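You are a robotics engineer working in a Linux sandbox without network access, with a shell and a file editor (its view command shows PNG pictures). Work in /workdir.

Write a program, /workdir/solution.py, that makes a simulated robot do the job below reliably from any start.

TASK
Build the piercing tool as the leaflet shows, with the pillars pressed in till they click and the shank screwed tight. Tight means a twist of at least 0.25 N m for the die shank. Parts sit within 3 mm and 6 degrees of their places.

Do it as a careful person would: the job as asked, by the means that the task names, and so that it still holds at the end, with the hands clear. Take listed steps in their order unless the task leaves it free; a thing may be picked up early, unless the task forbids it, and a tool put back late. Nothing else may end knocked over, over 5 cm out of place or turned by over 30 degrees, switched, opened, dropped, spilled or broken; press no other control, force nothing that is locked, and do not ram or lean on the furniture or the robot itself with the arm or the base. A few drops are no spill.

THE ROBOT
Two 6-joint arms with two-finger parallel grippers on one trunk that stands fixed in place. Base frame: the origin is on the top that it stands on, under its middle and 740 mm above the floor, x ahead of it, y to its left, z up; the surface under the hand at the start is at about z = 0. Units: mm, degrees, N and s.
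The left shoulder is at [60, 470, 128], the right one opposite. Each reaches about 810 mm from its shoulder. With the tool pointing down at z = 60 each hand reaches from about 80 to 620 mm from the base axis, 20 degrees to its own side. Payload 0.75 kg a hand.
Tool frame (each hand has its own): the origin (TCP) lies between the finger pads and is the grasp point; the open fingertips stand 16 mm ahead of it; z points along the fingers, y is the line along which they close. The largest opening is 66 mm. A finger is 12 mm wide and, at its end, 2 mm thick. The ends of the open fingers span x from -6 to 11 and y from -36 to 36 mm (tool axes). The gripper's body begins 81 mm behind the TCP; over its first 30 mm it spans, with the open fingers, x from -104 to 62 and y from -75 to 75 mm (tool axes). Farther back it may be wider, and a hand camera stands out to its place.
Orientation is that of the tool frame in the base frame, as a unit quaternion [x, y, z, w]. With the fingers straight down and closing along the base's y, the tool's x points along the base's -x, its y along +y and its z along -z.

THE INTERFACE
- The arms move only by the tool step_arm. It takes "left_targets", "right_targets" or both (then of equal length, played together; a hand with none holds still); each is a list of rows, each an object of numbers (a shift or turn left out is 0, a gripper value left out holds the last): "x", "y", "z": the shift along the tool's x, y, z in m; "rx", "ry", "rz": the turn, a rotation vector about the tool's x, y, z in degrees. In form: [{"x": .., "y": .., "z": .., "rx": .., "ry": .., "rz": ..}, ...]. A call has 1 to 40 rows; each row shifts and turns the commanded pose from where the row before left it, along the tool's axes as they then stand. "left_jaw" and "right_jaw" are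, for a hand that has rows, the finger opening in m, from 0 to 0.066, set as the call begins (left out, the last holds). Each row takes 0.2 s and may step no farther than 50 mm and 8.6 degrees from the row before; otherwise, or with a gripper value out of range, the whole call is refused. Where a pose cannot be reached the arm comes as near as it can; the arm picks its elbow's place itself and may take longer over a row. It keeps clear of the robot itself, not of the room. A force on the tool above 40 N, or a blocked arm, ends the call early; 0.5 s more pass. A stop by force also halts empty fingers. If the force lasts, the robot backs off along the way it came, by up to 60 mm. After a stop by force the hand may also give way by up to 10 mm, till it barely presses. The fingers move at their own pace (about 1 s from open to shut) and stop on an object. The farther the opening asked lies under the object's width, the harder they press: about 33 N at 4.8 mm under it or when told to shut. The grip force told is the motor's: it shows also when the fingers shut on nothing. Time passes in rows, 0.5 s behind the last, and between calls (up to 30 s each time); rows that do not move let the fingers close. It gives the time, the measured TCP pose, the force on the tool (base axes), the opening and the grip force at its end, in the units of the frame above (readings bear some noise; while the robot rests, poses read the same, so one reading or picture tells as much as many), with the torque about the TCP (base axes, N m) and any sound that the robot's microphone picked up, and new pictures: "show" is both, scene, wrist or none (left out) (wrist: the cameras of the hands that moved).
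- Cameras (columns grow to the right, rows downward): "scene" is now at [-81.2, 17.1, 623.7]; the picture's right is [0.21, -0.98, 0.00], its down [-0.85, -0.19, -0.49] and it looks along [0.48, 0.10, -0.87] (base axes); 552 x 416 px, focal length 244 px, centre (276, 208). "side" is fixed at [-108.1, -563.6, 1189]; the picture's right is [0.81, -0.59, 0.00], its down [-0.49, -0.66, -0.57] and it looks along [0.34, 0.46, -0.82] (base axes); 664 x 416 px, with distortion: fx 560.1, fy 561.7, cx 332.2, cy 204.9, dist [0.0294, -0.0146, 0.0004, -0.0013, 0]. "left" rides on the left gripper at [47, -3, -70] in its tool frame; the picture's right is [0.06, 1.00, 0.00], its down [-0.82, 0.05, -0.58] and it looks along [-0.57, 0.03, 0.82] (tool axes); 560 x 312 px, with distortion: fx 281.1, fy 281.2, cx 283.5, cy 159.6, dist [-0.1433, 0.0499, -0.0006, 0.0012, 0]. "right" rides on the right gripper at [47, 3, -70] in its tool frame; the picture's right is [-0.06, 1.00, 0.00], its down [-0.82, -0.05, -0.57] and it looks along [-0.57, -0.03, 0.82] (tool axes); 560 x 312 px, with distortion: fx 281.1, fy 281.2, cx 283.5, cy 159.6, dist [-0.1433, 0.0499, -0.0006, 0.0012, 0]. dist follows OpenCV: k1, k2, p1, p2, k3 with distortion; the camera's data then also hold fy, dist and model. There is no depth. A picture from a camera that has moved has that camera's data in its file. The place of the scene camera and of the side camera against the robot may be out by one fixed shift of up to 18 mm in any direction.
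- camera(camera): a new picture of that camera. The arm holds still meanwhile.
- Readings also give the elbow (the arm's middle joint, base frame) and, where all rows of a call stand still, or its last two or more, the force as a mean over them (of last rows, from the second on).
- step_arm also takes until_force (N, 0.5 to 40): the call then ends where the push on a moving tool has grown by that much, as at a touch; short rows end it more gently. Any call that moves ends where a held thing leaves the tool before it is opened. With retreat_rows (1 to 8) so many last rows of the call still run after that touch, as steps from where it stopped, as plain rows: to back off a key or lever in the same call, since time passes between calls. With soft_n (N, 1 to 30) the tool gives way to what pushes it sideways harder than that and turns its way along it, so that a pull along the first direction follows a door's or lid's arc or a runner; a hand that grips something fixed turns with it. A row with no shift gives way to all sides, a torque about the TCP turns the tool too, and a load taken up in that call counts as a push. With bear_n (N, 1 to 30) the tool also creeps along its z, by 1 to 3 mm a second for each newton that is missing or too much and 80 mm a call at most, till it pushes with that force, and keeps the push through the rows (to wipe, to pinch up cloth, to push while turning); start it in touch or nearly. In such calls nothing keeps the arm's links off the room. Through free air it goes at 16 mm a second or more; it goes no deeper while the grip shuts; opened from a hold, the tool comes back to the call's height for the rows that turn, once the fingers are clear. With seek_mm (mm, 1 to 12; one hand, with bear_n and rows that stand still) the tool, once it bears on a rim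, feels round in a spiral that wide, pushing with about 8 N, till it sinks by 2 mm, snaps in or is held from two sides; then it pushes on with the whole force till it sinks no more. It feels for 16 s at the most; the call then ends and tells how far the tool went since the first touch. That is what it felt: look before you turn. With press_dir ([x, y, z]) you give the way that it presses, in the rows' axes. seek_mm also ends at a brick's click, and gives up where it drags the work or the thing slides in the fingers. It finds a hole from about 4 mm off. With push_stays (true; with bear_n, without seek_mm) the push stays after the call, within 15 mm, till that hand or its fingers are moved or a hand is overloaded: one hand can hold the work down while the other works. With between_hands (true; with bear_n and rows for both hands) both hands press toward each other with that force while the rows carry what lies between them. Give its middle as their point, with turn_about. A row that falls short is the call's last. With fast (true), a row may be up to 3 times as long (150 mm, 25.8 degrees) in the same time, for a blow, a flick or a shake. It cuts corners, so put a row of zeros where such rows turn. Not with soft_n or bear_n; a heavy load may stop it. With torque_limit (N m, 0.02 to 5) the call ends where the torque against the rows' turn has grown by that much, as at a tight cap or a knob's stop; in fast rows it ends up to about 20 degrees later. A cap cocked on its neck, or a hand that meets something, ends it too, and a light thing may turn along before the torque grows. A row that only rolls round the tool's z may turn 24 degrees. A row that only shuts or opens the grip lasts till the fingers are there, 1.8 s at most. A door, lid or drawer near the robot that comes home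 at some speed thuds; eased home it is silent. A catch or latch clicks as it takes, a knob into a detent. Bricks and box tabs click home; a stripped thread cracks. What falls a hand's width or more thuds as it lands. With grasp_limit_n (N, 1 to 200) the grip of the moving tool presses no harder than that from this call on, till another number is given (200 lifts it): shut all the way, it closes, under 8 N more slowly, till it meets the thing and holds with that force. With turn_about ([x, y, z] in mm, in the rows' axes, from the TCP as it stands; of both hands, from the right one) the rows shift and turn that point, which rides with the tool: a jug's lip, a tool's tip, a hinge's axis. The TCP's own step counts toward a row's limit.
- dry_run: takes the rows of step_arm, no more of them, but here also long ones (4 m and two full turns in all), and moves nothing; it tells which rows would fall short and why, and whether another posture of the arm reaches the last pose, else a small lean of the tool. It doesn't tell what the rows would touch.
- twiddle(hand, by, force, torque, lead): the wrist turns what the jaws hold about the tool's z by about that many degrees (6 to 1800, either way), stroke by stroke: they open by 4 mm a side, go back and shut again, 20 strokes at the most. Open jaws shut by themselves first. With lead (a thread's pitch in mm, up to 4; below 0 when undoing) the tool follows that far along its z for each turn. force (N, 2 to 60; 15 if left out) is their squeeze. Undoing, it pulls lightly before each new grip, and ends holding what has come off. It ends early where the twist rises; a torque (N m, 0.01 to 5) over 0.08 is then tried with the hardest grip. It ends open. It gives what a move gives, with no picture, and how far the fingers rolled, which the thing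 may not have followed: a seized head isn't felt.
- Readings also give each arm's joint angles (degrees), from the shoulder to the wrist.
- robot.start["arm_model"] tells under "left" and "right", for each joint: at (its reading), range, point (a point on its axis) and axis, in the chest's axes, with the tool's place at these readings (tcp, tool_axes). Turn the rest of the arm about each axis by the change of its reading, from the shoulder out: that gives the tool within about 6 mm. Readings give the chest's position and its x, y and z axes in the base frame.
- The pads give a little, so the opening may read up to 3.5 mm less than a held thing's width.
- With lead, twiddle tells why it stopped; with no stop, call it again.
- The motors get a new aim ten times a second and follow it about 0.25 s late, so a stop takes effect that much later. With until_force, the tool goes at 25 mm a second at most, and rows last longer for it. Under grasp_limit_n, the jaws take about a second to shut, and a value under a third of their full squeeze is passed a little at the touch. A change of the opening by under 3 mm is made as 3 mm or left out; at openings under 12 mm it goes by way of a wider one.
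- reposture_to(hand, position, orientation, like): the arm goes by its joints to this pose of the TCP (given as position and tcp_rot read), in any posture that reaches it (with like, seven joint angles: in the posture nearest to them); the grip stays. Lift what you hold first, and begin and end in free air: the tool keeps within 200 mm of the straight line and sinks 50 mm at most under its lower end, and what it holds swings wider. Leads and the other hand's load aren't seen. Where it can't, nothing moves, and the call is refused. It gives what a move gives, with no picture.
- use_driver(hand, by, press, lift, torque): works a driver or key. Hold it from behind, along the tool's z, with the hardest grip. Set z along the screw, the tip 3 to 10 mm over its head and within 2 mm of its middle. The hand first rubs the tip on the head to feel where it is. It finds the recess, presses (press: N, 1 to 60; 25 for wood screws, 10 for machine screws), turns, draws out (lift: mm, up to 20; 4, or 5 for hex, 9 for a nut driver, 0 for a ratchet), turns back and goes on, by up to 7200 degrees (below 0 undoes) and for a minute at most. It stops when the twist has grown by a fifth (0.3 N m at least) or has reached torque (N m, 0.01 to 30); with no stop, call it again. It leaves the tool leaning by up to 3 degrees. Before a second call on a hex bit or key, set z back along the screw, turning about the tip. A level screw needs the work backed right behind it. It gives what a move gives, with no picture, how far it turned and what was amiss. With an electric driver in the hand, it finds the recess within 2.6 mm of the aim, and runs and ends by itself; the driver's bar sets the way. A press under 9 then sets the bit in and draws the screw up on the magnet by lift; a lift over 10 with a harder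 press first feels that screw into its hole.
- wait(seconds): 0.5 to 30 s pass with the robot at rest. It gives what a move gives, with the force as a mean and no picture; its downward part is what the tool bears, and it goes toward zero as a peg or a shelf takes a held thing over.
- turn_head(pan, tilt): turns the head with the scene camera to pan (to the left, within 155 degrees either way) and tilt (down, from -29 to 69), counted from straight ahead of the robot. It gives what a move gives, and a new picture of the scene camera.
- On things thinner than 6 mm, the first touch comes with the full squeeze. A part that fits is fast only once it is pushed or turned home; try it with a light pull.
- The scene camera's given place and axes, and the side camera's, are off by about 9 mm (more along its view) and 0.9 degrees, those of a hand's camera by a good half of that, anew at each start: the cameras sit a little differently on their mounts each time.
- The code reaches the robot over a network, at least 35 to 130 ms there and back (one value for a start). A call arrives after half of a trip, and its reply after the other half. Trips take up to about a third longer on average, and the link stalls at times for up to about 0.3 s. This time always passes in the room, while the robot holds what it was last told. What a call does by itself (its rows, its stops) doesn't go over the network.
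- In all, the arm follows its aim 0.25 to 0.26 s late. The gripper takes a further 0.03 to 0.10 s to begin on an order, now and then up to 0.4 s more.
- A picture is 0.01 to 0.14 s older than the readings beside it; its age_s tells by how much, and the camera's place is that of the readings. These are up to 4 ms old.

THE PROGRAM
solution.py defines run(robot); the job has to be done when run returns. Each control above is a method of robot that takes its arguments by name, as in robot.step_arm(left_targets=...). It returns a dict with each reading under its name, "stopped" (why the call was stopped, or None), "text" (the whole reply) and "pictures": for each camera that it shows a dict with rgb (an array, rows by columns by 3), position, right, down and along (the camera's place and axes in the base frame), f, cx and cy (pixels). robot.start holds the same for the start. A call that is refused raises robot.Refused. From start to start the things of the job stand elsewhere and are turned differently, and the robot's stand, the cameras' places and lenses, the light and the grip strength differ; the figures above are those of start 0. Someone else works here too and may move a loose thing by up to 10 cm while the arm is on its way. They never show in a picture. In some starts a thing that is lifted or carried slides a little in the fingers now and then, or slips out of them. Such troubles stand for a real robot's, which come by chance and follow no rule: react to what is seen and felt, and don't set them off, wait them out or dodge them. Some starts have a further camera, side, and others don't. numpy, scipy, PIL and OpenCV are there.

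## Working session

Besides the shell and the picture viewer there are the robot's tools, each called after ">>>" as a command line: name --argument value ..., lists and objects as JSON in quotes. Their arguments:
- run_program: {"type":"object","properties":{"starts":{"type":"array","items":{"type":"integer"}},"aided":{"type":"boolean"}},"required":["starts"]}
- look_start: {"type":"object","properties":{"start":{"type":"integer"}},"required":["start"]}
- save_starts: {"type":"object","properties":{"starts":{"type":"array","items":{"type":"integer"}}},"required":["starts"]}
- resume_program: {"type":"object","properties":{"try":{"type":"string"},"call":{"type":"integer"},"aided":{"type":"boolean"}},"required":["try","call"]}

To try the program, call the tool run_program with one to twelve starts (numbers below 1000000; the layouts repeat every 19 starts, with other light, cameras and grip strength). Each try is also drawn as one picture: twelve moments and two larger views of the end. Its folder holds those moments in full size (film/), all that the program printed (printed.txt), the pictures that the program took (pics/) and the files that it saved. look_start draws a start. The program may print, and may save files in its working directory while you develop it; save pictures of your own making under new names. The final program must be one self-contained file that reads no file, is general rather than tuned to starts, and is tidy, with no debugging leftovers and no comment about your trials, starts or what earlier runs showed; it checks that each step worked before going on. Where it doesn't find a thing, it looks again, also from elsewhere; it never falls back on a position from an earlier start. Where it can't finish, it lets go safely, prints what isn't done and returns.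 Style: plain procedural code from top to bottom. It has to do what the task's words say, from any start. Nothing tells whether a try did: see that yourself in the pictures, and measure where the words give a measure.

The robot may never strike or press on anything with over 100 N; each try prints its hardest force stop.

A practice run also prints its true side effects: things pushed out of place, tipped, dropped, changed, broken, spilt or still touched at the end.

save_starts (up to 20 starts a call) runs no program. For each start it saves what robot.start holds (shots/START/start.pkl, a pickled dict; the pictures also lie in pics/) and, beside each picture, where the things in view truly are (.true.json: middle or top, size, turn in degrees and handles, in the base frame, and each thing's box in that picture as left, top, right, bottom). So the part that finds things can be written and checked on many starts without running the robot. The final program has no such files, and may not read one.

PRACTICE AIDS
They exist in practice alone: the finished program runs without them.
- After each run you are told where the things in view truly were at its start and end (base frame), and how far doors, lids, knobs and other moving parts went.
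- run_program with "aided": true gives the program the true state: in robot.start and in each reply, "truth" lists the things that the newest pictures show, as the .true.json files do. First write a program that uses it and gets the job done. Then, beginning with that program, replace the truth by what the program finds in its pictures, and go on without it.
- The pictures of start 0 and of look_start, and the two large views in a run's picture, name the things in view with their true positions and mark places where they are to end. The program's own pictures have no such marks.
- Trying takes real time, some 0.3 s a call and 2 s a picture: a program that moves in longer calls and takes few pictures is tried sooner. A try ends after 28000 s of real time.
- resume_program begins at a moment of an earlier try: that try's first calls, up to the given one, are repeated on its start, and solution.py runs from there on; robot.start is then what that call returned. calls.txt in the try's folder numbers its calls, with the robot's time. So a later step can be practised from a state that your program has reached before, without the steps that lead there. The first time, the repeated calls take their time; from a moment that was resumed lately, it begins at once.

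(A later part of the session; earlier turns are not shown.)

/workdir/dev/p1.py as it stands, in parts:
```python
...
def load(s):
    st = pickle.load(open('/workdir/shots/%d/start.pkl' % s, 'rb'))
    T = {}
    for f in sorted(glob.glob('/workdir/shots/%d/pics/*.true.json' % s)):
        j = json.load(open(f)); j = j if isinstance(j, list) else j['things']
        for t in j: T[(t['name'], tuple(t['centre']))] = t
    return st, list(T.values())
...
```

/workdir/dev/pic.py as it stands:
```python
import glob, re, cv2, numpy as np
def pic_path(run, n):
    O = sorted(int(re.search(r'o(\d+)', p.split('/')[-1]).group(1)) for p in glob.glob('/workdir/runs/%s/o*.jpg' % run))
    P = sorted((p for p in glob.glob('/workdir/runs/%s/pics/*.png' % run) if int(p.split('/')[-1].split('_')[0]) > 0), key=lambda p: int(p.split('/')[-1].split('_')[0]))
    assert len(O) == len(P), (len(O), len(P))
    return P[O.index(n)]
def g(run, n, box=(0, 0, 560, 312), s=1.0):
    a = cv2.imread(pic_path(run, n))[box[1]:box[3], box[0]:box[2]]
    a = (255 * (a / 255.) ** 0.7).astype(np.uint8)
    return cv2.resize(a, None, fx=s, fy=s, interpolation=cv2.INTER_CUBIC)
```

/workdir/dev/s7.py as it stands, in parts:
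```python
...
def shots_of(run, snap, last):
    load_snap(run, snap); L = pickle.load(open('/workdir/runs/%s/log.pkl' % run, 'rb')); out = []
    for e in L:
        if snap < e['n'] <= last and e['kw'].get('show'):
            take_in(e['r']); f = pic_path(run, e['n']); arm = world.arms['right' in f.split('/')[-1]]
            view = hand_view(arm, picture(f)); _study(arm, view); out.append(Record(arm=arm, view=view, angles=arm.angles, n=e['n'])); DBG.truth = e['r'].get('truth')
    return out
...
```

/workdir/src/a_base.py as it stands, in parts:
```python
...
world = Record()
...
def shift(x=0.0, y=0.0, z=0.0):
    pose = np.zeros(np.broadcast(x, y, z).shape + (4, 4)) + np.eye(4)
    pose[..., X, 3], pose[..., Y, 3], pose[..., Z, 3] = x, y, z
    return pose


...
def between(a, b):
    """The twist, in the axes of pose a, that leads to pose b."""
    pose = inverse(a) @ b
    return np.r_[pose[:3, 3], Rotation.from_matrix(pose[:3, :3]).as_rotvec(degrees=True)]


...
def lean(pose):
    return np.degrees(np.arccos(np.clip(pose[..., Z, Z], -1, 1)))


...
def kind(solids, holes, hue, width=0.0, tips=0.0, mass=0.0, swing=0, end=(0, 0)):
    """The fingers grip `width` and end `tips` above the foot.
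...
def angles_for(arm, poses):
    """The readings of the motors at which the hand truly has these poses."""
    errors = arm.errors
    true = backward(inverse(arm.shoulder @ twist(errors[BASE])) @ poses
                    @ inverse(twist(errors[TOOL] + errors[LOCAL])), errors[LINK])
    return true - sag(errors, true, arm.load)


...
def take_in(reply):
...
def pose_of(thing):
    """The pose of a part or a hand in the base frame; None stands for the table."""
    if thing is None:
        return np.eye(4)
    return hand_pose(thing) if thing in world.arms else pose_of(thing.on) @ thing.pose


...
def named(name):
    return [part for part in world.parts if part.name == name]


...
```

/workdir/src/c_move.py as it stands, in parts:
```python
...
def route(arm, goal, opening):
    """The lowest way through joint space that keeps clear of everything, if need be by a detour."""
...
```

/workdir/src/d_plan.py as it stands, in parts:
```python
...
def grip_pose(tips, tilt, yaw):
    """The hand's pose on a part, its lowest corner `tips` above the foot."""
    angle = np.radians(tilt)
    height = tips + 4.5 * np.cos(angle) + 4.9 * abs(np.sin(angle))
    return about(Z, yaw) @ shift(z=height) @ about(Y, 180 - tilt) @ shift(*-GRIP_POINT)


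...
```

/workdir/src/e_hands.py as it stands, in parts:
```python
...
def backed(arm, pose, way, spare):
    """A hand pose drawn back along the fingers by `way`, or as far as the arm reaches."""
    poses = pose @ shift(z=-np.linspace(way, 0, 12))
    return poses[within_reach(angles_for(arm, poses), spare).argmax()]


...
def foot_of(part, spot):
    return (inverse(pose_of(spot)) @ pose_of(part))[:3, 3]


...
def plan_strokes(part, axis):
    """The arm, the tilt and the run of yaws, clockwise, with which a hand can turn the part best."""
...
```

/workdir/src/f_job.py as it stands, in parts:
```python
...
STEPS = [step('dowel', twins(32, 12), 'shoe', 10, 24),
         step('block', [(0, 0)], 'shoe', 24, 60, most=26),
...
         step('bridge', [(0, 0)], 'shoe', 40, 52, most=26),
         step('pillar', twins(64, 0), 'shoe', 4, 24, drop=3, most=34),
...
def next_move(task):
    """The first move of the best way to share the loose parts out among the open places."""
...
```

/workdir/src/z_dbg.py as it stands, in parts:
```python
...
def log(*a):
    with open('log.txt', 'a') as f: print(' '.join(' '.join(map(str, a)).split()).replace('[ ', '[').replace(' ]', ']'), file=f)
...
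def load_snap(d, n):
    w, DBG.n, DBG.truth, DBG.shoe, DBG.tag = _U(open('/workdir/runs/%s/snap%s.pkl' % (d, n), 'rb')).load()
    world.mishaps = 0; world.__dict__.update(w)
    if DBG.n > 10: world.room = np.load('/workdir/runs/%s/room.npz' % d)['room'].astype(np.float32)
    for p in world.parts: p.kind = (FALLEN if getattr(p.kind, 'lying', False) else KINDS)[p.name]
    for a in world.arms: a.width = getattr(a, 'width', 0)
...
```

```bash
cd /workdir && cat src/e_hands.py
```

```text
# ---------------------------------------------------------------- taking and leaving a part

LIGHT_GRIP, FULL_GRIP = 10, 200


def forget(part):
    for arm in world.arms:
        if arm.held is part:
            arm.held, arm.load = None, 0.0
    part.last_seen, part.pose, part.on, part.place = pose_of(part), None, None, None


def lose(part):
    forget(part)
    raise Trouble(f'the {part.name} is not where it was')


def look_at(arm, part):
    view = look(arm)
    if not is_good(part.fit):
        loosen(part, [2, 2, 0, 0, 0, 0])
        match(arm, view, [part])
    if part.fit is None or part.fit.share < 0.28:
        part.misses = MISSES
        raise Trouble(f'the {part.name} does not show where it was')


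def check_grip(arm):
    if not -4.5 < arm.opening - arm.width < 2.5:
        lose(arm.held)


def look_in_hand(arm):
    look(arm)
    check_grip(arm)


def close_on(arm, part, goal, squeeze=FULL_GRIP):
    """Shuts the fingers on a part once the hand is at the goal."""
    glide(arm, lenient(arm, goal, GRIP_POINT), 2)
    settle(arm, goal, GRIP_POINT, 1.0)
    if part.kind.lying and part.kind.tips < 2:
        glide(arm, lenient(arm, shift(z=-2) @ goal, GRIP_POINT), 2, push=1)
    if squeeze == FULL_GRIP:
        relax(arm, 0, 4, grasp_limit_n=squeeze)
    else:
        drive(arm, [arm.angles] * 8, 0, push=1, grasp_limit_n=squeeze)
    hand_over(part, arm)
    arm.held, arm.width = part, part.kind.width
    loosen(part, [0.7, 0.7, 0.3, 1, 1, 0.1 if part.kind.round else 1])
    check_grip(arm)


def backed(arm, pose, way, spare):
    """A hand pose drawn back along the fingers by `way`, or as far as the arm reaches."""
    poses = pose @ shift(z=-np.linspace(way, 0, 12))
    return poses[within_reach(angles_for(arm, poses), spare).argmax()]


def pick(arm, part, grip, squeeze=FULL_GRIP):
    shape = part.kind
    make_room(arm)
    for gap, spread in ((45, 40), (14, 14)):
        travel(arm, backed(arm, pose_of(part) @ grip, shape.height - shape.tips + gap, 2), min(66, shape.width + spread))
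        look_at(arm, part)
    glide(arm, pose_of(part) @ grip @ shift(z=-6), 6)
    look_at(arm, part)
    close_on(arm, part, pose_of(part) @ grip, squeeze)


def lift(arm, rise):
    part = arm.held
    spot, arm.load = Record(on=None, pose=upright(pose_of(part))), part.kind.mass
    draw_up(arm, spot, rise - 3, 13)
    may_have_slipped(part, 1, 0.3)
    look_in_hand(arm)
    if foot_of(part, spot)[Z] < rise - 10:
        raise Trouble(f'the {part.name} does not come free')


def foot_of(part, spot):
    return (inverse(pose_of(spot)) @ pose_of(part))[:3, 3]


def holding_at(part, spot, x=0.0, y=0.0, z=0.0):
    """The hand's pose with the held part level and its foot at this point from the spot."""
    return pose_of(spot) @ shift(x, y, z) @ inverse(part.pose)


def move_foot(arm, spot, x, y, z, pace=2, **options):
    part = arm.held
    glide(arm, lenient(arm, holding_at(part, spot, x, y, z), part.pose[:3, 3]), pace, **options)
    check_grip(arm)


def let_go(arm, carrier):
    part = arm.held
    hand_over(part, carrier)
    arm.held, arm.load = None, 0.0
    relax(arm, min(66, arm.width + 9), 4)


def back_off(arm, way):
    glide(arm, backed(arm, hand_pose(arm), way, -3), 8)


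def leave(arm, part):
    back_off(arm, max(25, part.kind.height - part.kind.tips + 12))


def set_down(arm, spot):
    """Stands the held part on the table."""
    part = arm.held
    travel(arm, holding_at(part, spot, z=14))
    look_in_hand(arm)
    move_foot(arm, spot, 0, 0, 4)
    for push in (0, 0.5, 1, 1.5, 2):
        foot = foot_of(part, spot)
        if foot[Z] > 0.5:
            move_foot(arm, spot, *foot[:2], -0.5, push=push)
    let_go(arm, None)
    lay(part, pose_of(part), 1.5 + lean(spot.pose) / 10)
    leave(arm, part)
    look_at(arm, part)


def best_place(arm, part, grip, slant):
    """The least strain of standing the part on the table from a grip, and the place for it."""
    places = np.vstack([place @ about(Z, yaws_of(part.kind)) for place in free_places(part)])
    places = places @ shift(z=part.kind.radius * np.sin(np.radians(slant))) @ about(Y, slant)
    costs = strain(arm, places @ grip, part.kind.mass, part.kind.width + 9, 15, 25, obstacles(part))
    return costs.min(), Record(on=None, pose=places[costs.argmin()])


def put_aside(arm, slant=0.0):
    cost, spot = best_place(arm, arm.held, inverse(arm.held.pose), slant)
    if cost == np.inf:
        raise Trouble(f'there is no room for the {arm.held.name}')
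    set_down(arm, spot)


# Tilts and yaws of the grips on a lying part in which the fingers point toward its foot.
SLANTS = [(44, 180), (50, 180), (-30, 0), (-36, 0)]


def stand_up(part):
    """Takes a lying part aslant and stands it on its foot, or first lays it where that is easier."""
    shape = part.kind
    standing = Record(kind=KINDS[part.name], name=part.name)
    places = np.vstack([place @ about(Z, (0, 180)) for place in free_places(part)])
    poses, things = np.vstack([[pose_of(part)], places]), obstacles(part)
    ways = []
    for arm in world.arms:
        for tilt, yaw in SLANTS:
            grip = grip_pose(shape.tips, tilt, yaw)
            costs = strain(arm, poses @ grip, shape.mass, min(66, shape.width + 14), 15, shape.height + 12, things)
            ways.append((costs + best_place(arm, standing, inverse(shape.frame) @ grip, shape.rights)[0], arm, grip))
    later = np.min([costs[1:] for costs, _, _ in ways], 0)
    taking = ways_to_take(part, poses[0], 15)
    moves = [best_move(part, taking, ways_to_take(part, place, 15), 0.3) for place in places]
    relay = np.argmin([move.cost for move in moves] + later)
    costs, arm, grip = min(ways, key=lambda way: way[0][0])
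    log('==== stand', part.name, arm.name, costs[0], moves[relay].cost, later[relay])
    if costs[0] < later[relay] + 0.3 * moves[relay].cost + 2 * DETOUR:
        pick(arm, part, grip)
        lift(arm, 15)
        part.kind = standing.kind
        put(part, arm, part.pose @ shape.frame, [0.5, 0.5, 0.8, 1.5, 1.5, 0.1])
        put_aside(arm, shape.rights)
    elif moves[relay].cost + later[relay] < np.inf:
        move = moves[relay]
        pick(move.arm, part, move.grip)
        lift(move.arm, 15)
        set_down(move.arm, Record(on=None, pose=places[relay]))
    else:
        raise Trouble(f'no hand can take the {part.name} where it lies')


# ---------------------------------------------------------------- fitting a part

# Ever greater efforts on a part that binds: the push, and whether to twist or rock it too.
EFFORTS = [(1, False), (2.5, False), (2.5, True), (4, False), (4, True), (6, True), (8, True)]
HOPS = [(0, 0)] * 4 + [(0.9 * np.cos(angle), 0.9 * np.sin(angle)) for angle in np.arange(10) * 0.7 * np.pi]


def swing(spot):
    """Turns a spot to the other of its two headings."""
    spot.pose, spot.swing = spot.pose @ about(Z, spot.swing), -spot.swing


def work(arm, spot, way, push):
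    """Moves the held part along its guide. Returns how far it went down."""
    part = arm.held
    foot = foot_of(part, spot)
    rock = abs(push) > 1 and not part.kind.round
    move_foot(arm, spot, *foot[:2] - np.clip(foot[:2], -1.2, 1.2), foot[Z] - way, 3,
              rows=10 if rock else 2, push=push, shake=0.8 * rock)
    return foot[Z] - foot_of(part, spot)[Z]


def sink(arm, spot, depth, efforts, stride):
    """Works the held part down to a height with so many of the efforts. Returns the height reached."""
    effort = 0
    for _ in range(40):
        left = foot_of(arm.held, spot)[Z] - depth
        if left < 0.7 or effort >= (min(efforts, 3) if left < 2 else efforts):
            break
        push, turning = EFFORTS[effort]
        if turning:
            swing(spot)
        way = min(1.5 if effort else stride, left)
        gained = work(arm, spot, way, push)
        if gained > 0.6 * way + push / 3 - 0.4:
            effort = 0
        elif effort or gained < 0.5:
            effort += 1
        if turning:
            may_have_slipped(arm.held, 1.5, 0.5)
            look_in_hand(arm)
    return foot_of(arm.held, spot)[Z]


def draw_up(arm, spot, height, stride=8):
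    """Draws the held part up to a height, pulling harder only while it stays behind."""
    pull = 1
    while pull < 9 and foot_of(arm.held, spot)[Z] < height:
        way = min(height + 1 - foot_of(arm.held, spot)[Z], stride)
        if work(arm, spot, -way, -pull) > -0.4 * way:
            pull *= 2


def land(arm, spot, aside, mouth):
    """Brings the held part's foot down to the mouth of its guide."""
    part = arm.held
    move_foot(arm, spot, *aside, mouth + 8, 4)
    look_in_hand(arm)
    move_foot(arm, spot, *aside, mouth + 4)
    settle(arm, holding_at(part, spot, *aside, mouth + 4), part.pose[:3, 3], 0.7, 2)
    move_foot(arm, spot, *aside, mouth - 1, push=0)


def thread(arm, spot, mouth):
    """Sets the held part into its guide; where it lands on the rim, it hops and tries again."""
    part = arm.held
    for hop in HOPS:
        land(arm, spot, hop, mouth)
        if sink(arm, spot, mouth - 6, 3 if part.kind.round else 2, 2.5) < mouth - 0.9:
            sink(arm, spot, mouth - 6, 5, 2.5)
        may_have_slipped(part, 1.5, 0.3)
        look_in_hand(arm)
        if foot_of(part, spot)[Z] < mouth - 4 and lean(pose_of(part)) < 7:
            return
        draw_up(arm, spot, mouth + 2)
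        swing(spot)
    raise Trouble(f'the {part.name} does not go on')


def set_on(arm, spot, mouth, seat):
    """Sets a part that binds on its guide, and lets it sink as far as it goes easily."""
    for hop in HOPS[2:8]:
        land(arm, spot, hop, mouth)
        if sink(arm, spot, seat, 2, 3) < mouth - 2:
            return


def lower(arm, spot, seat):
    """Lowers a threaded part toward its seat; where it catches, it comes up a little and tries again."""
    part = arm.held
    for hop in HOPS[2:8]:
        stride = 10 if foot_of(part, spot)[Z] > seat + 20 else 4
        height = sink(arm, spot, seat, 7, stride)
        if height < seat + 2:
            return
        draw_up(arm, spot, height + 2.5)
        may_have_slipped(part, 1.5, 0.5)
        look_in_hand(arm)
        move_foot(arm, spot, *hop, height + 2)
    sink(arm, spot, seat, 2, 4)


def pass_through(arm, spot, guide, below):
    """Leans the held punch in its guide till its tip finds the hole in the part below."""
    part, home = arm.held, spot.on
    pivot = foot_of(guide, home)[Z] + guide.kind.solids[0].high / 2
    for hop in HOPS[2:]:
        holes = carry(inverse(pose_of(home)) @ pose_of(below), np.array(below.kind.holes)[:, [0, 1, 3]])
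        x, y, mouth = holes[length(holes[:, :2]).argmin()]
        turn = np.degrees([0.75 * y + hop[Y], -0.75 * x - hop[X], 0]) / (pivot - mouth)
        turn = twist(np.r_[0, 0, 0, turn / max(1, length(turn) / 4.5)])
        spot.pose = shift(z=pivot) @ turn @ shift(z=-pivot) @ about(Z, heading(spot.pose))
        move_foot(arm, spot, 0, 0, foot_of(part, spot)[Z])
        sink(arm, spot, mouth + 3, 7, 10)
        if sink(arm, spot, mouth - 3.5, 3, 3) < mouth - 1.8:
            return
        draw_up(arm, spot, mouth + 2)
        may_have_slipped(part, 1.5, 0.3)
        look_in_hand(arm)


def inspect(arm, part):
    """Looks at a part till it has shown from two sides. Returns the pictures and how often it showed."""
    shots, seen = [], 0
    for turn in (45, -45, 0, 90, -90):
        shot = seen < 2 and visit(arm, view_pose(arm, carry(pose_of(part), [(0, 0, 0.7 * part.kind.height)])[0], turn))
        if shot:
            shots.append(shot)
            seen += is_good(part.fit)
    return shots, seen


def press(part, seat, most, opening):
    """Presses the part's higher end down with the fingertips, ever harder, till it clicks or sits.

    A long part goes down only a little below its other end. Returns the arm that did it.
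    """
    shape = part.kind
    top = shape.height if shape.round else shape.solids[0].high
    other, end = sorted((shift(*side * shape.end) for side in BOTH), key=lambda end: (pose_of(part) @ end)[Z, 3])
    floor = seat if shape.round else max(seat, (pose_of(part) @ other)[Z, 3] - 5)
    table = strains(part, upright(pose_of(part) @ end), YAWS, top, opening, 20, 0)
    arm, tilt = min(table, key=lambda way: table[way].min() + (way[1] / 16) ** 2)
    if table[arm, tilt].min() == np.inf:
        raise Trouble(f'no hand can press the {part.name}')
    grip = about(Z, YAWS[table[arm, tilt].argmin()]) @ shift(x=3 * (tilt > 0)) @ grip_pose(top, tilt, 0)
    make_room(arm)
    travel(arm, shift(z=18) @ upright(pose_of(part) @ end) @ grip, 30)
    look(arm)
    start = upright(pose_of(part) @ end) @ grip
    glide(arm, shift(z=5) @ start, 4, jaw=opening)
    settle(arm, shift(z=5) @ start, GRIP_POINT, 1.0)
    goal, push = shift(z=floor + grip[Z, 3] - start[Z, 3] - 0.5) @ start, 1
    world.sounds.clear()
    for _ in range(25):
        left = hand_pose(arm)[Z, 3] - goal[Z, 3]
        if push > most or world.sounds or left < 0.5 and floor > seat + 1:
            break
        if not glide(arm, lenient(arm, shift(z=max(left - 3, 0)) @ goal, GRIP_POINT), 2, rows=4, push=push):
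            break
        gained = left - (hand_pose(arm)[Z, 3] - goal[Z, 3])
        if left < 1 or gained < (2 if push + 4 <= most else 0.15):
            push += 4
    relax(arm)
    sunk = start[Z, 3] - max(hand_pose(arm)[Z, 3], goal[Z, 3] + 0.5)
    part.pose = part.pose @ shift(z=-sunk if shape.round else -sunk / 2)
    loosen(part, [0.2, 0.2, 1.2 if shape.round else 1 + abs(sunk) / 2, 2, 2, 0])
    glide(arm, shift(z=max(start[Z, 3] - goal[Z, 3], 0) + 18) @ goal, 5)
    return arm


# ---------------------------------------------------------------- screwing

PITCH = 1.5
TIGHT = 0.42   # N m, with a margin for the wrist's friction
CREEP = 1.1    # the last of the thread, which is turned slowly


def plan_strokes(part, axis):
    """The arm, the tilt and the run of yaws, clockwise, with which a hand can turn the part best."""
    best = (-np.inf,)
    table = strains(part, axis, YAWS, part.kind.tips, part.kind.width + 10, 16, 0)
    for (arm, tilt), costs in table.items():
        spins = angles_for(arm, axis @ grip_pose(part.kind.tips, tilt, YAWS))[:, 5]
        for first in range(24):
            count = 0
            while (count < 17 and costs[(first - count) % 24] < 4 + world.mishaps
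                   and (count == 0 or abs(spins[(first - count) % 24] - spins[(first - count + 1) % 24]) < 60)):
                count += 1
            score = count - tilt / 2 - np.mean([costs[(first - n) % 24] for n in range(max(count, 1))])
            if count > 3 and score > best[0]:
                best = score, arm, tilt, 15.0 * first, 15.0 * (first - count + 1)
    if len(best) == 1:
        raise Trouble(f'no hand can turn the {part.name}')
    return best[1:]


def orbit(arm, axis, tilt, start, end, slow=False, **options):
    """Swings the hand round a vertical axis from one yaw to another. Returns the yaw reached."""
    way = abs(end - start)
    yaws = np.linspace(start, end, int(way) + 3)[1:] if slow else start + (end - start) * eased(int(way / 6) + 3)
    path = angles_for(arm, axis @ grip_pose(0, tilt, yaws))
    return end if drive(arm, path, **options) else yaws[length(path - arm.angles).argmin()]


def tighten(arm, axis, tilt, yaw, end):
    """Turns on slowly with a firm grip, and by small steps where the twist rises. Returns the yaw reached."""
    relax(arm, 0, 5, grasp_limit_n=FULL_GRIP)
    wary = 0
    while yaw > end and arm.torque[Z] < TIGHT:
        wary = 3 if arm.torque[Z] > 0.17 else wary - 1
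        step = np.degrees((TIGHT - max(arm.torque[Z], 0)) / STIFFNESS[5]) if wary > 0 else min(30, yaw - end)
        goal = yaw - max(step, 0.5)
        yaw = orbit(arm, axis, tilt, yaw, goal, True, push=1, **({} if wary > 0 else {'torque_limit': 0.12}))
        wary = 5 if yaw > goal else wary
        log('   tighten %.1f' % yaw, arm.angles[5].round(2), arm.torque, truth_of('shank'))
        check_grip(arm)
    return yaw


def screw(part, plate, seat):
    """Runs the shank down with a light grip, and turns the last of the thread with a firm one."""
    tips = part.kind.tips
    arm, tilt, start, end = plan_strokes(part, pose_of(plate) @ shift(z=seat))
    grip = pose_of(plate) @ grip_pose(foot_of(part, plate)[Z] + tips, tilt, start)
    pick(arm, part, inverse(pose_of(part)) @ grip, LIGHT_GRIP)
    for _ in range(int(3600 / (start - end))):
        height, yaw, tight = foot_of(part, plate)[Z], start, False
        free = min(start - end, (height - seat - CREEP) * 360 / PITCH)
        axis = pose_of(plate) @ shift(z=max(height - 0.5, seat) + tips + 0.5)
        if free > 20:
            yaw = orbit(arm, axis, tilt, start, start - free, push=1, torque_limit=0.2)
        if yaw > end + 10:
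            yaw = tighten(arm, axis, tilt, yaw, end)
            tight = arm.torque[Z] >= TIGHT
        let_go(arm, plate)
        put(part, plate, shift(z=max(height - PITCH * (start - yaw) / 360, seat)), [0.4, 0.4, 1.0, 1, 1, 0.1])
        look_at(arm, part)
        log('stroke', tilt, start - yaw, 'h %.1f %.1f' % (height, foot_of(part, plate)[Z]), truth_of('shank'), truth_of('plate'))
        if tight:
            leave(arm, part)
            return arm
        axis = pose_of(plate) @ shift(z=foot_of(part, plate)[Z] + tips + 0.5)
        orbit(arm, shift(z=0.5) @ axis, tilt, yaw, start)
        look_at(arm, part)
        close_on(arm, part, axis @ grip_pose(0, tilt, start), LIGHT_GRIP)
    let_go(arm, plate)
    raise Trouble('the shank does not get tight')
```

```bash
cd /workdir && cat src/f_job.py
```

```text
# ---------------------------------------------------------------- the job

def step(name, places, guide, seat, mouth, clear=0.0, drop=0.0, most=18, spread=0.0):
    """Heights are those of the part's foot: `mouth` where it meets its guide, `seat` at home.

    `clear` is the height of anything taller that it has to pass. Where the fingers cannot
    follow all the way, they let go `drop` above the seat. It may be pressed with `most` N,
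    the fingers `spread` apart.
    """
    return Record(name=name, places=places, guide=guide, seat=seat, mouth=mouth,
                  clear=max(clear, mouth), drop=drop, most=most, spread=spread)


def twins(x, y):
    return [(x, y), (-x, -y)]


STEPS = [step('dowel', twins(32, 12), 'shoe', 10, 24),
         step('block', [(0, 0)], 'shoe', 24, 60, most=26),
         step('button', twins(15, 0), 'block', 24, 40, drop=2, most=26, spread=6.5),
         step('bridge', [(0, 0)], 'shoe', 40, 52, most=26),
         step('pillar', twins(64, 0), 'shoe', 4, 24, drop=3, most=34),
         step('spring', twins(64, 0), 'shoe', 24, 104, spread=23),
         step('bush', twins(64, 0), 'shoe', 64, 104, spread=21.3),
         step('plate', [(0, 0)], 'shoe', 69, 87, clear=104, most=30),
         step('punch', twins(15, 0), 'plate', 51, 81, drop=2),
         step('shank', [(0, 0)], 'plate', 89, 103, drop=6.5)]
SEATS = {task.name: task.seat for task in STEPS}


def home_for(task, place):
    """The frame at table level under a place of the tool, which rides with the part that guides."""
    guide = named(task.guide)[0]
    flipped = pose_of(guide)[:3, X] @ pose_of(world.shoe)[:3, X] < 0
    return Record(on=guide, place=place, pose=about(Z, 180 * flipped) @ shift(*place, -SEATS.get(guide.name, 0)))


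def open_places(task):
    return [place for place in task.places if all(part.place != place for part in named(task.name))]


def way_out(task, part):
    """How far a part has to be lifted to be free."""
    if on_tool(part):
        return max(15, task.clear + 12 - pose_of(part)[Z, 3])
    return 26 if part.on is world.rack else 15


def next_move(task):
    """The first move of the best way to share the loose parts out among the open places."""
    parts = [part for part in named(task.name) if part.place is None]
    parts = [part for part in parts if on_tool(part)] or parts
    low = task.seat + task.drop
    moves = [[plan_move(part, way_out(task, part), Record(on=home_for(task, place), pose=shift(z=low)),
                        task.clear + 12 - low) for part in parts] for place in open_places(task)]
    shares = [[row[(first + number) % len(parts)] for number, row in enumerate(moves)]
              for first in range(len(parts))]
    share = min(shares, key=lambda share: sum(min(move.total, 100) for move in share))
    move = min(share, key=lambda move: move.total)
    if move.total == np.inf:
        raise Trouble(f'no hand can take the {task.name} to its place')
    return move


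def look_at_tool(arm):
    look_in_hand(arm)
    if world.shoe.fit is not None and not any(is_good(part.fit) for part in placed_parts() if on_tool(part)):
        world.shoe.misses = MISSES
        raise Trouble('the die shoe does not show where it was')


def rest_on(part, home, pose, doubt, slant):
    """Notes that a part is on its guide, within `doubt` of the height of this pose."""
    put(part, home.on, home.pose @ pose, [0.4, 0.4, doubt, slant, slant, 0.5])


def release(arm, task, spot):
    """Lets go of a part on its guide, where it may yet sink to its seat."""
    part, height = arm.held, foot_of(arm.held, spot)[Z]
    fall = max(height - task.seat, 0) if part.name != 'shank' else 0
    let_go(arm, spot.on.on)
    rest_on(part, spot.on, spot.pose @ shift(z=max(height - fall / 2, task.seat)), 1.2 + fall / 3, 2.5)
    leave(arm, part)


def is_seated(task, part, home, slack=1.8):
    foot, slant = foot_of(part, home), lean(inverse(pose_of(home)) @ pose_of(part))
    high = foot[Z] - task.seat + length(part.kind.end) * np.radians(slant)
    return length(foot[:2]) < 2.4 and slant < 4.5 and -2.5 < high < slack


def reconsider(task, part, home, shots):
    """Keeps what the pictures bear out best: the part as believed, at its seat, or higher on its guide."""
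    before, options = beliefs(), []
    turn = about(Z, 180 * round(heading(inverse(pose_of(home)) @ pose_of(part)) / 180))
    span = task.mouth - task.seat
    for guess in (None, (0, 0.6, 0.8), (span / 4, span / 4, 2), (3 * span / 4, span / 4, 2)):
        believe(*before)
        if guess is not None:
            rest_on(part, home, turn @ shift(z=task.seat + guess[0]), *guess[1:])
            matches(part, shots[::-1])
        fits = matches(part, shots)
        options.append((agreement(fits), any(map(is_good, fits)), beliefs()))
        log('  guess', guess, options[-1][:2], foot_of(part, home), lean(pose_of(part)))
    _, seen, best = max(options, key=lambda option: option[0])
    believe(*best)
    take_in(world.reply)
    if not seen:
        lose(part)


def check_on_guide(arm, task, part, home):
    """Finds out how far a part has gone down its guide, and returns its height."""
    shots, seen = inspect(arm, part)
    if seen < 2 or len(shots) > 2 or not is_seated(task, part, home):
        reconsider(task, part, home, shots)
    part.misses = 0
    log('seat', part.name, foot_of(part, home), true_on_shoe(part))
    return foot_of(part, home)[Z]


def make_sure(arm, task, part, home):
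    """Checks that a part sits, and presses it home if it does not or if it has yet to click."""
    clicked = part.name != 'pillar' or 'snap' in world.sounds and 'pop' not in world.sounds
    lowest, idle = np.inf, 0
    while True:
        height = check_on_guide(arm, task, part, home)
        idle += height > lowest - 0.5
        lowest = min(lowest, height)
        if clicked and is_seated(task, part, home, 1.1 if part.kind.round and not idle else 1.8):
            return
        if idle == 2 or height > task.mouth + (2 if part.name == 'plate' else -3):
            raise Trouble(f'the {part.name} does not sit')
        arm = press(part, pose_of(home)[Z, 3] + task.seat, task.most, task.spread)
        log('pressed', world.sounds)
        clicked = clicked or 'snap' in world.sounds


def insert(arm, task, spot):
    if task.name == 'plate':
        set_on(arm, spot, task.mouth, task.seat)
    else:
        thread(arm, spot, task.mouth)
        log('threaded')
        if task.name == 'punch':
            pass_through(arm, spot, spot.on.on, named('bridge')[0])
        else:
            lower(arm, spot, task.seat + task.drop)
    release(arm, task, spot)


def fit(arm, task, spot):
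    """Puts the held part in its place. Should it leave the fingers over its guide, it is sought there."""
    part, home = arm.held, spot.on
    travel(arm, holding_at(part, spot, z=task.clear + 14))
    look_at_tool(arm)
    world.sounds.clear()
    try:
        insert(arm, task, spot)
    except Trouble:
        if part.pose is not None:
            raise
        rest_on(part, home, spot.pose @ shift(z=task.seat + task.drop), 3, 2.5)
        free_hand(arm, task)
    if part.name == 'shank':
        check_on_guide(arm, task, part, home)
    else:
        make_sure(arm, task, part, home)
        part.place = home.place


def screw_down(task, part):
    home = home_for(task, task.places[0])
    snapshot('screw')
    try:
        arm = screw(part, home.on, task.seat - SEATS[task.guide])
    finally:
        if part.pose is None:
            rest_on(part, home, shift(z=task.seat + 3), 3, 1)
    check_on_guide(arm, task, part, home)
    if not is_seated(task, part, home):
        raise Trouble('the shank does not sit')
    part.place = home.place


def advance(task):
    """Takes one part to an open place, or else to where the other hand can go on with it."""
    move = next_move(task)
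    arm, part, rise = move.arm, move.part, way_out(task, move.part)
    log('====', task.name, arm.name, '%.0f' % (180 - lean(move.grip)), '%.1f' % move.cost, 'relay' if move.spot.on is None else '', 't', world.reply['time'])
    pick(arm, part, move.grip)
    lift(arm, rise)
    if move.spot.on is None:
        set_down(arm, Record(on=None, pose=move.spot.pose @ about(Z, move.turn)))
    else:
        fit(arm, task, Record(on=move.spot.on, pose=about(Z, move.turn), swing=move.swing))


def take_stock():
    """Looks closely at loose parts that have failed to show, and searches for those that are gone."""
    for part in world.parts:
        if is_known(part) and part.misses >= MISSES and part.place is None:
            log('DOUBT', part.name)
            if not inspect(nearer_arm(pose_of(part)[:3, 3]), part)[1]:
                forget(part)
    search()


def succeeds(action, *arguments):
    try:
        action(*arguments)
    except world.failures as trouble:
        log('FAILED', action.__name__, trouble)
        return False
    return True


def free_hand(arm, task):
    """Stands what the hand holds on the table; what is on its guide, it leaves there."""
    part = arm.held
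    if part is not None:
        foot = (inverse(pose_of(world.shoe)) @ pose_of(part))[:3, 3]
        over_tool = (abs(foot[:2]) < world.shoe.kind.solids[0].half).all()
        if not (over_tool and foot[Z] < task.mouth - 4):
            succeeds(lift, arm, max(10, over_tool * (task.clear + 12 - foot[Z])))
            for _ in range(2):
                if arm.held is not None:
                    succeeds(put_aside, arm)
        if arm.held is not None:
            let_go(arm, world.shoe if over_tool else None)
            loosen(part, [1, 1, 4, 3, 3, 1])
            part.misses = MISSES
    if hand_pose(arm)[Z, 3] < 150:
        relax(arm, min(66, arm.opening + 8), 4)
        succeeds(back_off, arm, 40)


def fill_place(task):
    """Goes on with a step of the leaflet till one more part sits, and clears up after each mishap."""
    world.mishaps, places = 0, open_places(task)
    while open_places(task) == places:
        try:
            snapshot(task.name)
            take_stock()
            shank = named('shank')[0]
            fallen = [part for part in named(task.name) if part.kind.lying]
            if fallen:
                stand_up(fallen[0])
            elif on_tool(shank) and pose_of(shank)[Z, 3] < task.mouth - 3:
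                screw_down(task, shank)
            else:
                advance(task)
        except world.failures as trouble:
            log('TROUBLE', trouble)
            for arm in world.arms:
                free_hand(arm, task)
            world.mishaps += 1
            if world.mishaps > 6:
                raise


def get_ready():
    for arm in world.arms:
        arm.camera = find_fingers(arm, world.robot.start['pictures'][arm.name])
        take_aim(arm)
    for arm in world.arms:
        park(arm)


def run(robot):
    set_up(robot)
    try:
        get_ready()
        for task in STEPS:
            while open_places(task):
                fill_place(task)
    except world.failures as trouble:
        left = [task.name for task in STEPS if open_places(task)]
        print(f'Stopped because {trouble}. Not fitted: {", ".join(left)}.')
    for arm in world.arms:
        try:
            park(arm)
        except world.failures as trouble:
            print(f'Not parked: {trouble}.')
```

```bash
cd /workdir && cat dev/s7.py; ls runs | tail -15; ls runs/025_start108 | grep snap | tr '\n' ' '; echo; ls runs/025_start117 | grep snap | tr '\n' ' '; echo;  ls runs/025_start115 | grep snap | tr '\n' ' '; cat dev/sum.py dev/ev.sh dev/lg.sh; python -m pyflakes solution.py 2>/dev/null | head
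```

```text
"""offline re-search from a snapshot: shots(run, snap, calls)"""
import sys, json, glob, pickle, time
exec(''.join(open('/workdir/src/%s.py' % f).read() for f in 'a_base b_see c_move d_plan d_find e_hands f_job z_dbg'.split()))
exec(open('/workdir/dev/pic.py').read())
def picture(f):
    j = json.load(open(f[:-4] + '.json')); j['rgb'] = cv2.imread(f)[:, :, ::-1].copy(); return j
def shots_of(run, snap, last):
    load_snap(run, snap); L = pickle.load(open('/workdir/runs/%s/log.pkl' % run, 'rb')); out = []
    for e in L:
        if snap < e['n'] <= last and e['kw'].get('show'):
            take_in(e['r']); f = pic_path(run, e['n']); arm = world.arms['right' in f.split('/')[-1]]
            view = hand_view(arm, picture(f)); _study(arm, view); out.append(Record(arm=arm, view=view, angles=arm.angles, n=e['n'])); DBG.truth = e['r'].get('truth')
    return out
def show(part, shots, name):
    ims = []
    for s in shots:
        recall(s); match(s.arm, s.view, [part]); ims.append(overlay(s.arm, s.view, 1.25))
    while len(ims) % 2: ims.append(0 * ims[0])
    cv2.imwrite('/workdir/v/%s.png' % name, np.vstack([np.hstack(ims[i:i + 2]) for i in range(0, len(ims), 2)]))
024_start102
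024_start96
025_start107
025_start108
025_start109
025_start110
025_start111
025_start112
025_start113
025_start114
025_start115
025_start116
025_start117
025_start118
sol020.py
snap108.pkl snap138.pkl snap202.pkl snap222.pkl snap263.pkl snap292.pkl snap336.pkl snap358.pkl snap4.pkl snap401.pkl snap441.pkl snap455.pkl snap502.pkl snap530.pkl snap563.pkl snap623.pkl snap656.pkl snap694.pkl snap71.pkl snap720.pkl 
snap126.pkl snap187.pkl snap231.pkl snap262.pkl snap3.pkl snap306.pkl snap351.pkl snap385.pkl snap422.pkl snap454.pkl snap481.pkl snap485.pkl snap510.pkl snap512.pkl snap514.pkl snap67.pkl snap94.pkl 
snap119.pkl snap170.pkl snap202.pkl snap209.pkl snap259.pkl snap297.pkl snap332.pkl snap362.pkl snap4.pkl snap407.pkl snap457.pkl snap496.pkl snap530.pkl snap559.pkl snap596.pkl snap649.pkl snap681.pkl snap711.pkl snap740.pkl snap834.pkl snap966.pkl import sys, glob, re
for d in sorted(glob.glob('/workdir/runs/%s*' % sys.argv[1])):
    out = []; L = open(d + '/log.txt').read().split('\n'); n = 0; last = 0
    for l in L:
        w = l.split()
        if not w: continue
        if w[0].isdigit(): n = int(w[0])
        if w[0] == '====':
            if out and n - last > 60: out.append('<%d>' % (n - last))
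            out.append(w[1][:3] + ('>' if 'relay' in w else '') + ('@%d' % n if len(sys.argv) > 2 else '')); last = n
        elif w[0] == 'TROUBLE': out.append('[%d %s]' % (n, ' '.join(w[2:]).replace('does not', 'not').replace(' where it was', '').replace(' to its place', '')[:26]))
        elif w[0] == 'FORGET': out.append('F:' + w[1][:3])
        elif w[0] == 'DOUBT': out.append('D:' + w[1][:3])
        elif w[0] == 'pressed': out.append('P' if 'snap' in l else 'p')
        elif w[0] == 'SHOE': out.append('SHOE')
        elif w[0] == '!' and 'left the tool' in l: out.append('LEFT%s' % w[1])
        elif w[0] == '!' and 'force' in l and "'stopped'" in l: out.append('FORCE%s' % w[1])
        elif w[0] == '!' and 'thud' in l: out.append('THUD%s' % w[1])
    print(d.split('start')[1], ' '.join(out))
#!/bin/bash
# events of a run, with call numbers
python - "$@" <<'PY'
import sys, re
run = sys.argv[1]; a = int(sys.argv[2]) if len(sys.argv) > 2 else 0; b = int(sys.argv[3]) if len(sys.argv) > 3 else 9999; n = 0; last = ''
for l in open('/workdir/runs/%s/log.txt' % run):
    w = l.split()
    if w[0].isdigit(): n = int(w[0]); continue
    if not a <= n <= b or n < 38: continue
    if w[0] in ('====', 'TROUBLE', 'RESULT', 'CAND', 'FAILED', 'FORGET', 'FIND', 'DOUBT', 'seat', 'pressed', 'SHOE'):
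        l = re.sub(r'array|np.float64|[(),\']', '', l.strip()); l = re.sub(r'\.0\b|\.(?=[ \]])', '', l); l = re.sub(r'(\.\d\d)\d+', r'\1', l)
        if w[0] == 'CAND': l = ' '.join(l.split()[:16])
        if l != last: print(n, l[:150])
        last = l
PY
#!/bin/bash
# lg.sh RUN from to [width] [grep -v pattern]
python - "$@" <<'PY'
import sys, re
run, a, b = sys.argv[1], int(sys.argv[2]), int(sys.argv[3]); W = int(sys.argv[4]) if len(sys.argv) > 4 else 170; skip = sys.argv[5] if len(sys.argv) > 5 else None
n = 0
for l in open('/workdir/runs/%s/log.txt' % run):
    w = l.split()
    if w[0].isdigit(): n = int(w[0])
    elif w[0] in ('!', 'SNAP'): n = int(w[1])
    if a <= n <= b and not (skip and re.search(skip, l)): print(re.sub(r'(\d)\.(?=[ \]])', r'\1', l.rstrip())[:W])
PY
```

```bash
cd /workdir && cat > dev/s20.py <<'E'
exec(open('/workdir/dev/s7.py').read())
import os; os.chdir('/tmp')
def at(run, n):
    load_snap(run, n); L = pickle.load(open('/workdir/runs/%s/log.pkl' % run, 'rb'))
    world.failures=(Trouble,); take_in([e for e in L if e['n'] == n][0]['r']); return L
T = {t.name: t for t in STEPS}
at('025_start108', 720); t=time.time(); m = next_move(T['shank']); print(m.arm.name, 180-lean(m.grip), m.cost, m.spot.on is None, time.time()-t)
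sh=m.part
for gap in (45,14): print(between(pose_of(sh)@m.grip, backed(m.arm, pose_of(sh) @ m.grip, sh.kind.height - sh.kind.tips + gap, 2)))
for mis in (0,1,2):
    at('025_start117', 514); world.mishaps=mis; t=time.time()
    try:
        m = next_move(T['plate']); print(m.arm.name, 180-lean(m.grip), m.cost, m.total, m.spot.on is None, time.time()-t)
    except Trouble as e: print(e)
print(pose_of(named('plate')[0]))
E
python dev/s20.py; dev/ev.sh 025_start115 60 125; dev/lg.sh 025_start115 100 119 150
```

```text
left 7.999999999999972 0.7053617754933834 False 0.48981642723083496
[  0.   -0.  -85.5  -0.    0.    0. ]
[  0.    0.  -54.5  -0.    0.    0. ]
no hand can take the plate to its place
left 48.0 11.783915216594796 9.42010931944579 True 0.7175099849700928
left 48.0 12.137139130328363 9.963610141048306 True 0.7284600734710693
[[-0.72 -0.69 -0.   48.85]
 [ 0.69 -0.72 -0.   75.89]
 [-0.   -0.    1.   -0.  ]
 [ 0.    0.    0.    1.  ]]
73 seat dowel [-0.36 -0.09 8.99] err [-66.8 -24.3 -1.2] z 10 tilt 0/6.8
84 pressed []
95 seat dowel [-0.42 -0.13 9] err [-67.8 -24.4 -1.3] z 10 tilt 0/9.1
106 pressed []
117 seat dowel [-0.43 -0.17 9.12] err [-67.9 -24.6 -1.2] z 10 tilt 0/9.4
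117 TROUBLE the dowel does not sit
119 ==== dowel right 0 0.5 t 317.9
100 r n4 [366 -26 75] miss [0.2 0.1 0.5] F [3 -0 -0] w 0.0 push 1.0
101 r n4 [365 -26 76] miss [-0.5 0.9 0.7] F [-1 0 8] w 0.0 push 5.0
102 r n4 [365 -27 75] miss [-0.9 0.7 0.5] F [-2 0 12] w 0.0 push 9.0
103 r n4 [365 -26 75] miss [-0.6 1 0.4] F [1 -0 19] w 0.0 push 13.0
104 r n4 [365 -26 75] miss [-0.1 1.4 0.3] F [4 -1 22] w 0.0 push 17.0
106 r n5 [366 -27 90] miss [0.2 -0.7 -2.7] F [1 -1 -2] w 0.0
pressed []
107 r n18 [374 -90 83] miss [-0 0.2 0.9] F [0 0 1] w 66.1
108 LOOK r [-0.3 -0.1 0.5 0.1 -0.1 0] shoe:0.95/1.2/0.6 rack:0.84/0.7/1.0 plate:0.97/0.8/1.1 block:0.78/0.4/0.3 bridge:0.77/0.3/0.5 spring:1.00/0.3/0.
109 r n30 [311 -45 79] miss [0.1 -0.7 -1.8] F [1 -0 1] w 66.1
110 LOOK r [0 -0.3 -0.3 -0 0 -0.1] shoe:0.90/1.4/0.7 rack:0.99/0.5/0.7 bush:0.87/0.3/0.3 punch:0.75/0.8/0.3 punch:0.85/0.7/0.5 dowel:0.37/2.2/4.8
111 r n13 [331 -80 82] miss [-0.3 2.4 0.7] F [4 0 -0] w 66.1
112 LOOK r [-0 0.1 0 0 -0 0.1] shoe:0.93/1.1/0.4 rack:0.98/0.7/0.3 spring:0.98/0.4/0.2 spring:0.95/0.3/0.3 bush:0.89/0.3/0.8 dowel:0.34/1.5/2.7
113 r n29 [411 -69 82] miss [-0.9 -1.8 1] F [0 0 1] w 66.1
114 LOOK r [0.1 -0.1 0.2 0 0.1 -0] shoe:0.92/1.3/0.7 rack:0.82/0.7/0.5 block:0.93/0.4/1.0 bridge:0.83/0.3/0.3 bush:0.80/0.7/0.3 dowel:0.19/1.5/0.6
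116 r n48 [320 -3 79] miss [0.8 -0.4 -2] F [1 0 1] w 66.1
117 LOOK r [-0.2 0.4 0.2 -0 -0.1 0.1] shoe:0.87/1.6/1.0 rack:1.00/0.4/0.9 plate:0.92/0.8/0.5 bush:0.86/0.3/0.2 punch:0.93/0.4/0.7 pillar:1.00/0.3/0.4 
seat dowel [-0.43 -0.17 9.12] err [-67.9 -24.6 -1.2] z 10 tilt 0/9.4
TROUBLE the dowel does not sit
119 r n7 [315 -0 117] miss [-1.5 0.6 -1] F [-2 0 -1] w 66.1
SNAP 119 dowel
==== dowel right 0 0.5 t 317.9
```

```bash
cd /workdir && dev/ev.sh 025_start108 690 800; dev/lg.sh 025_start108 716 800 150 | head -40
```

```text
694 seat punch [0.01 0.03 50.91] err [0.9 -0.5 0.2] z 51 tilt 0/0.4
694 ==== shank left 8 2.5 t 1474
720 seat shank [0.15 0.31 95.59] err [0.7 -0.3 0.8] z 95 tilt 0/0.3
720 TROUBLE the left hand has no free way
716 l n8 [413 48 170] miss [1.2 -0.5 3.2] F [0 -1 -1] w 54.5
717 l n15 [357 49 163] miss [-0.6 -1.4 0.1] F [5 0 1] w 66.0
718 LOOK l [-0.3 -0 0.2 -0 -0 -0.1] shoe:1.00/1.1/0.5 rack:1.00/0.6/0.9 plate:0.99/0.5/1.3 block:1.00/0.3/0.4 bridge:0.97/0.3/0.4 shank:0.73/2.8/1.0 b
719 l n23 [419 101 161] miss [-0.8 1.6 -1.7] F [-0 -0 -0] w 66.0
720 LOOK l [-0.1 0.2 -0.1 0 -0 0] shoe:0.99/1.1/0.2 rack:0.96/0.4/1.3 plate:0.72/0.8/1.4 shank:0.80/0.9/1.2 bush:0.76/0.6/0.7 bush:0.69/0.3/0.1 punch:
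seat shank [0.15 0.31 95.59] err [0.7 -0.3 0.8] z 95 tilt 0/0.3
SNAP 720 shank
SNAP 720 screw
TROUBLE the left hand has no free way
SNAP 720 shank
SNAP 720 screw
TROUBLE the left hand has no free way
SNAP 720 shank
SNAP 720 screw
TROUBLE the left hand has no free way
SNAP 720 shank
SNAP 720 screw
TROUBLE the left hand has no free way
SNAP 720 shank
SNAP 720 screw
TROUBLE the left hand has no free way
SNAP 720 shank
SNAP 720 screw
TROUBLE the left hand has no free way
SNAP 720 shank
SNAP 720 screw
TROUBLE the left hand has no free way
721 l n20 [320 430 261] miss [0.1 0.3 1.1] F [2 -0 1] Mz -0.04 w 66.0
END 1535.6
```

```bash
cd /workdir && cat > dev/s21.py <<'E'
exec(open('/workdir/dev/s7.py').read())
import os; os.chdir('/tmp')
def at(run, n):
    load_snap(run, n); L = pickle.load(open('/workdir/runs/%s/log.pkl' % run, 'rb'))
    world.failures=(Trouble,); take_in([e for e in L if e['n'] == n][0]['r']); return L
T = {t.name: t for t in STEPS}
at('025_start108', 720); part=named('shank')[0]; plate=named('plate')[0]
arm, tilt, start, end = plan_strokes(part, pose_of(plate) @ shift(z=20)); print(arm.name, tilt, start, end)
grip = pose_of(plate) @ grip_pose(foot_of(part, plate)[Z] + part.kind.tips, tilt, start)
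for gap in (45,14):
    g=backed(arm, grip, part.kind.height - part.kind.tips + gap, 2); print(between(grip,g), angles_for(arm,g)); print(len(route(arm,g,66)))
# reconsider on 115
shots = shots_of('025_start115', 67, 73)
print([s.n for s in shots])
E
python dev/s21.py; dev/lg.sh 025_start115 38 73 150
```

```text
left 0 180.0 -60.0
[  0.     0.   -38.86   0.     0.    -0.  ] [ -49.22   58.13   19.57   -3.23  103.29 -123.41]
4
[ -0.     0.   -39.64   0.     0.    -0.  ] [ -49.22   58.23   19.23   -3.23  103.53 -123.41]
4
38 r n18 [428 -123 117] miss [-0 5.1 0.2] F [-5 -0 -1] w 50.1
39 LOOK r [-0.4 -0 0.7 -0 -0.1 -0] rack:0.92/2.0/1.0 pillar:0.74/3.1/0.2 pillar:0.88/2.4/0.4 dowel:0.82/2.0/0.2 dowel:0.89/2.0/0.2
40 r n4 [433 -129 84] miss [-0.9 -2.8 -1.1] F [1 0 1] w 24.1
41 LOOK r [0.3 0.3 0.3 0 -0.1 0] rack:0.97/0.9/1.1 pillar:0.61/1.0/0.5 dowel:0.77/0.8/0.3 dowel:0.90/0.7/0.2
42 r n6 [431 -126 56] miss [-0.7 0.6 -0.6] F [1 -0 0] w 24.1
43 LOOK r [-0.3 -0.4 -0.2 -0 0 -0.1] rack:1.00/1.0/1.5 pillar:0.97/0.8/0.5 dowel:0.87/0.8/0.4 dowel:0.81/0.8/0.7
44 r n4 [431 -126 51] miss [-0.1 0.2 0.2] F [0 -0 1] w 24.1
46 r n6 [432 -125 64] miss [0.5 -0.2 0.9] F [-1 -1 -2] w 8.4 push -1.0
47 r n5 [432 -126 76] miss [0.4 -0.3 1.2] F [1 -1 -2] w 8.4 push -1.0
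48 LOOK r [0.1 0.1 0.1 -0 0 -0] err [-260.8 -146.2 0.5] z 31 tilt 0/0.4 rack:0.94/0.7/0.7 pillar:0.68/1.0/0.8 dowel:0.85/3.1/0.9 dowel:0.89/0.7/0.4
49 r n16 miss [0.3 1.3 0.9] F [1 -0 0] w 8.4 foot [-31 -11 38.9] err [-61.4 -23 -0.1] z 39 tilt 0/0.2
50 LOOK r [-0.5 -0.2 -0.2 0.1 0.1 0.1] err [-61.1 -22.4 0.9] z 38 tilt 0/0.2 shoe:0.84/2.0/1.0 rack:0.94/1.2/0.5 dowel:0.71/0.7/0.4
51 r n3 miss [-0.3 0.3 -0.6] F [1 1 2] w 8.4 foot [-32.2 -11.6 31.4] err [-63.5 -23.6 0.4] z 31 tilt 0/0.3
52 LOOK r [-0.1 0.1 -0.2 -0 0 0] err [-63.5 -23.6 0.2] z 31 tilt 0/0.5 shoe:0.78/0.7/1.1 rack:0.96/0.7/0.3 dowel:0.70/0.6/0.2
53 r n3 miss [0.6 -0.4 0.7] F [0 -0 0] w 8.4 foot [-31.6 -12.7 28.7] err [-63 -25.7 0.7] z 28 tilt 0/0.3
54 r n2 miss [0.3 -0.4 0.6] F [6 -0 -0] w 8.4 foot [-32 -12.6 28.6] err [-63.4 -25.6 0.6] z 28 tilt 0/0.2
55 r n4 miss [0.5 -0.1 2] F [-0 -0 0] w 8.4 push 0.0 foot [-31.5 -12.4 25] err [-63 -24.4 -0] z 25 tilt 0/0.2
56 r n2 miss [0 -0.1 -1] F [4 -0 1] w 8.4 push 1.0 foot [-32.1 -12 21.5] err [-63.6 -24 0.5] z 21 tilt 0/0.2
57 r n2 miss [-0.1 -0.3 -1.7] F [-0 -0 1] w 8.4 push 1.0 foot [-32.4 -12.2 17.3] err [-63.8 -24.2 0.3] z 17 tilt 0/0.2
58 LOOK r [0.1 0.1 -0.1 0 0 -0] err [-63.8 -24 0.1] z 17 tilt 0/0.3 shoe:0.78/0.9/0.5 rack:0.92/0.8/0.4 dowel:0.70/1.2/0.1
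threaded
59 r n3 miss [-0.5 -0.3 -1.4] F [2 -1 1] w 8.4 push 1.0 foot [-32.4 -12 11.7] err [-63.9 -24 0.7] z 11 tilt 0/0.2
60 r n2 miss [-0.3 0.1 0.4] F [1 0 6] w 8.4 push 1.0 foot [-32.2 -11.6 10.4] err [-63.7 -23.7 0.4] z 10 tilt 0/0.3
62 r n6 [367 -28 86] miss [0.5 -0.4 -0.6] F [-1 0 -2] w 19.6
63 r n18 [374 -85 82] miss [-0.6 -1 -1.1] F [4 0 -1] w 66.1
64 LOOK r [-1.1 -0.9 0.2 -0.1 -0.1 -0.1] shoe:0.94/1.8/1.3 plate:0.91/1.4/0.7 block:0.81/0.7/0.2 bridge:0.81/0.5/1.0 spring:1.00/0.5/0.5 spring:1.00/0
65 r n30 [311 -42 80] miss [1.4 0 -0.2] F [1 -0 1] w 66.1
66 LOOK r [0.2 0.3 0 -0 -0.1 0] shoe:0.89/1.6/0.9 rack:0.98/0.6/0.6 bush:0.89/0.5/1.4 punch:0.78/1.1/1.0 dowel:0.23/1.8/2.3
67 r n13 [332 -79 81] miss [-0.5 1.2 1] F [4 -0 -1] w 66.1
68 LOOK r [-0.1 -0.1 0.2 0 0.1 -0] shoe:0.96/1.2/0.8 rack:1.00/0.7/0.9 spring:0.88/0.5/0.4 spring:1.00/0.4/0.3 bush:0.85/0.4/1.0 dowel:0.17/1.2/0.8
69 r n28 [411 -66 80] miss [0.4 -0.9 -0] F [1 0 1] w 66.1
70 LOOK r [-0.2 -0.1 -0.1 -0.2 0.1 -0.1] shoe:0.96/1.5/0.9 rack:0.85/0.7/0.9 block:0.93/0.5/0.8 bridge:0.78/0.4/0.3 bush:0.78/1.0/0.2 dowel:0.11/1.3/0
72 r n48 [320 -1 79] miss [1.2 -0.1 -0.9] F [1 -0 1] w 66.1
73 LOOK r [0.1 -0 0.2 0 -0.2 0.1] shoe:0.87/1.7/0.8 rack:1.00/0.4/1.1 plate:0.91/1.0/0.7 bush:0.80/0.4/0.2 punch:0.71/0.4/0.5 dowel:0.34/1.9/3.9 dowel
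seat dowel [-0.36 -0.09 8.99] err [-66.8 -24.3 -1.2] z 10 tilt 0/6.8Traceback (most recent call last):
  File "/workdir/dev/s21.py", line 13, in <module>
    shots = shots_of('025_start115', 67, 73)
  File "<string>", line 8, in shots_of
  File "<string>", line 2197, in load_snap
FileNotFoundError: [Errno 2] No such file or directory: '/workdir/runs/025_start115/snap67.pkl'
```

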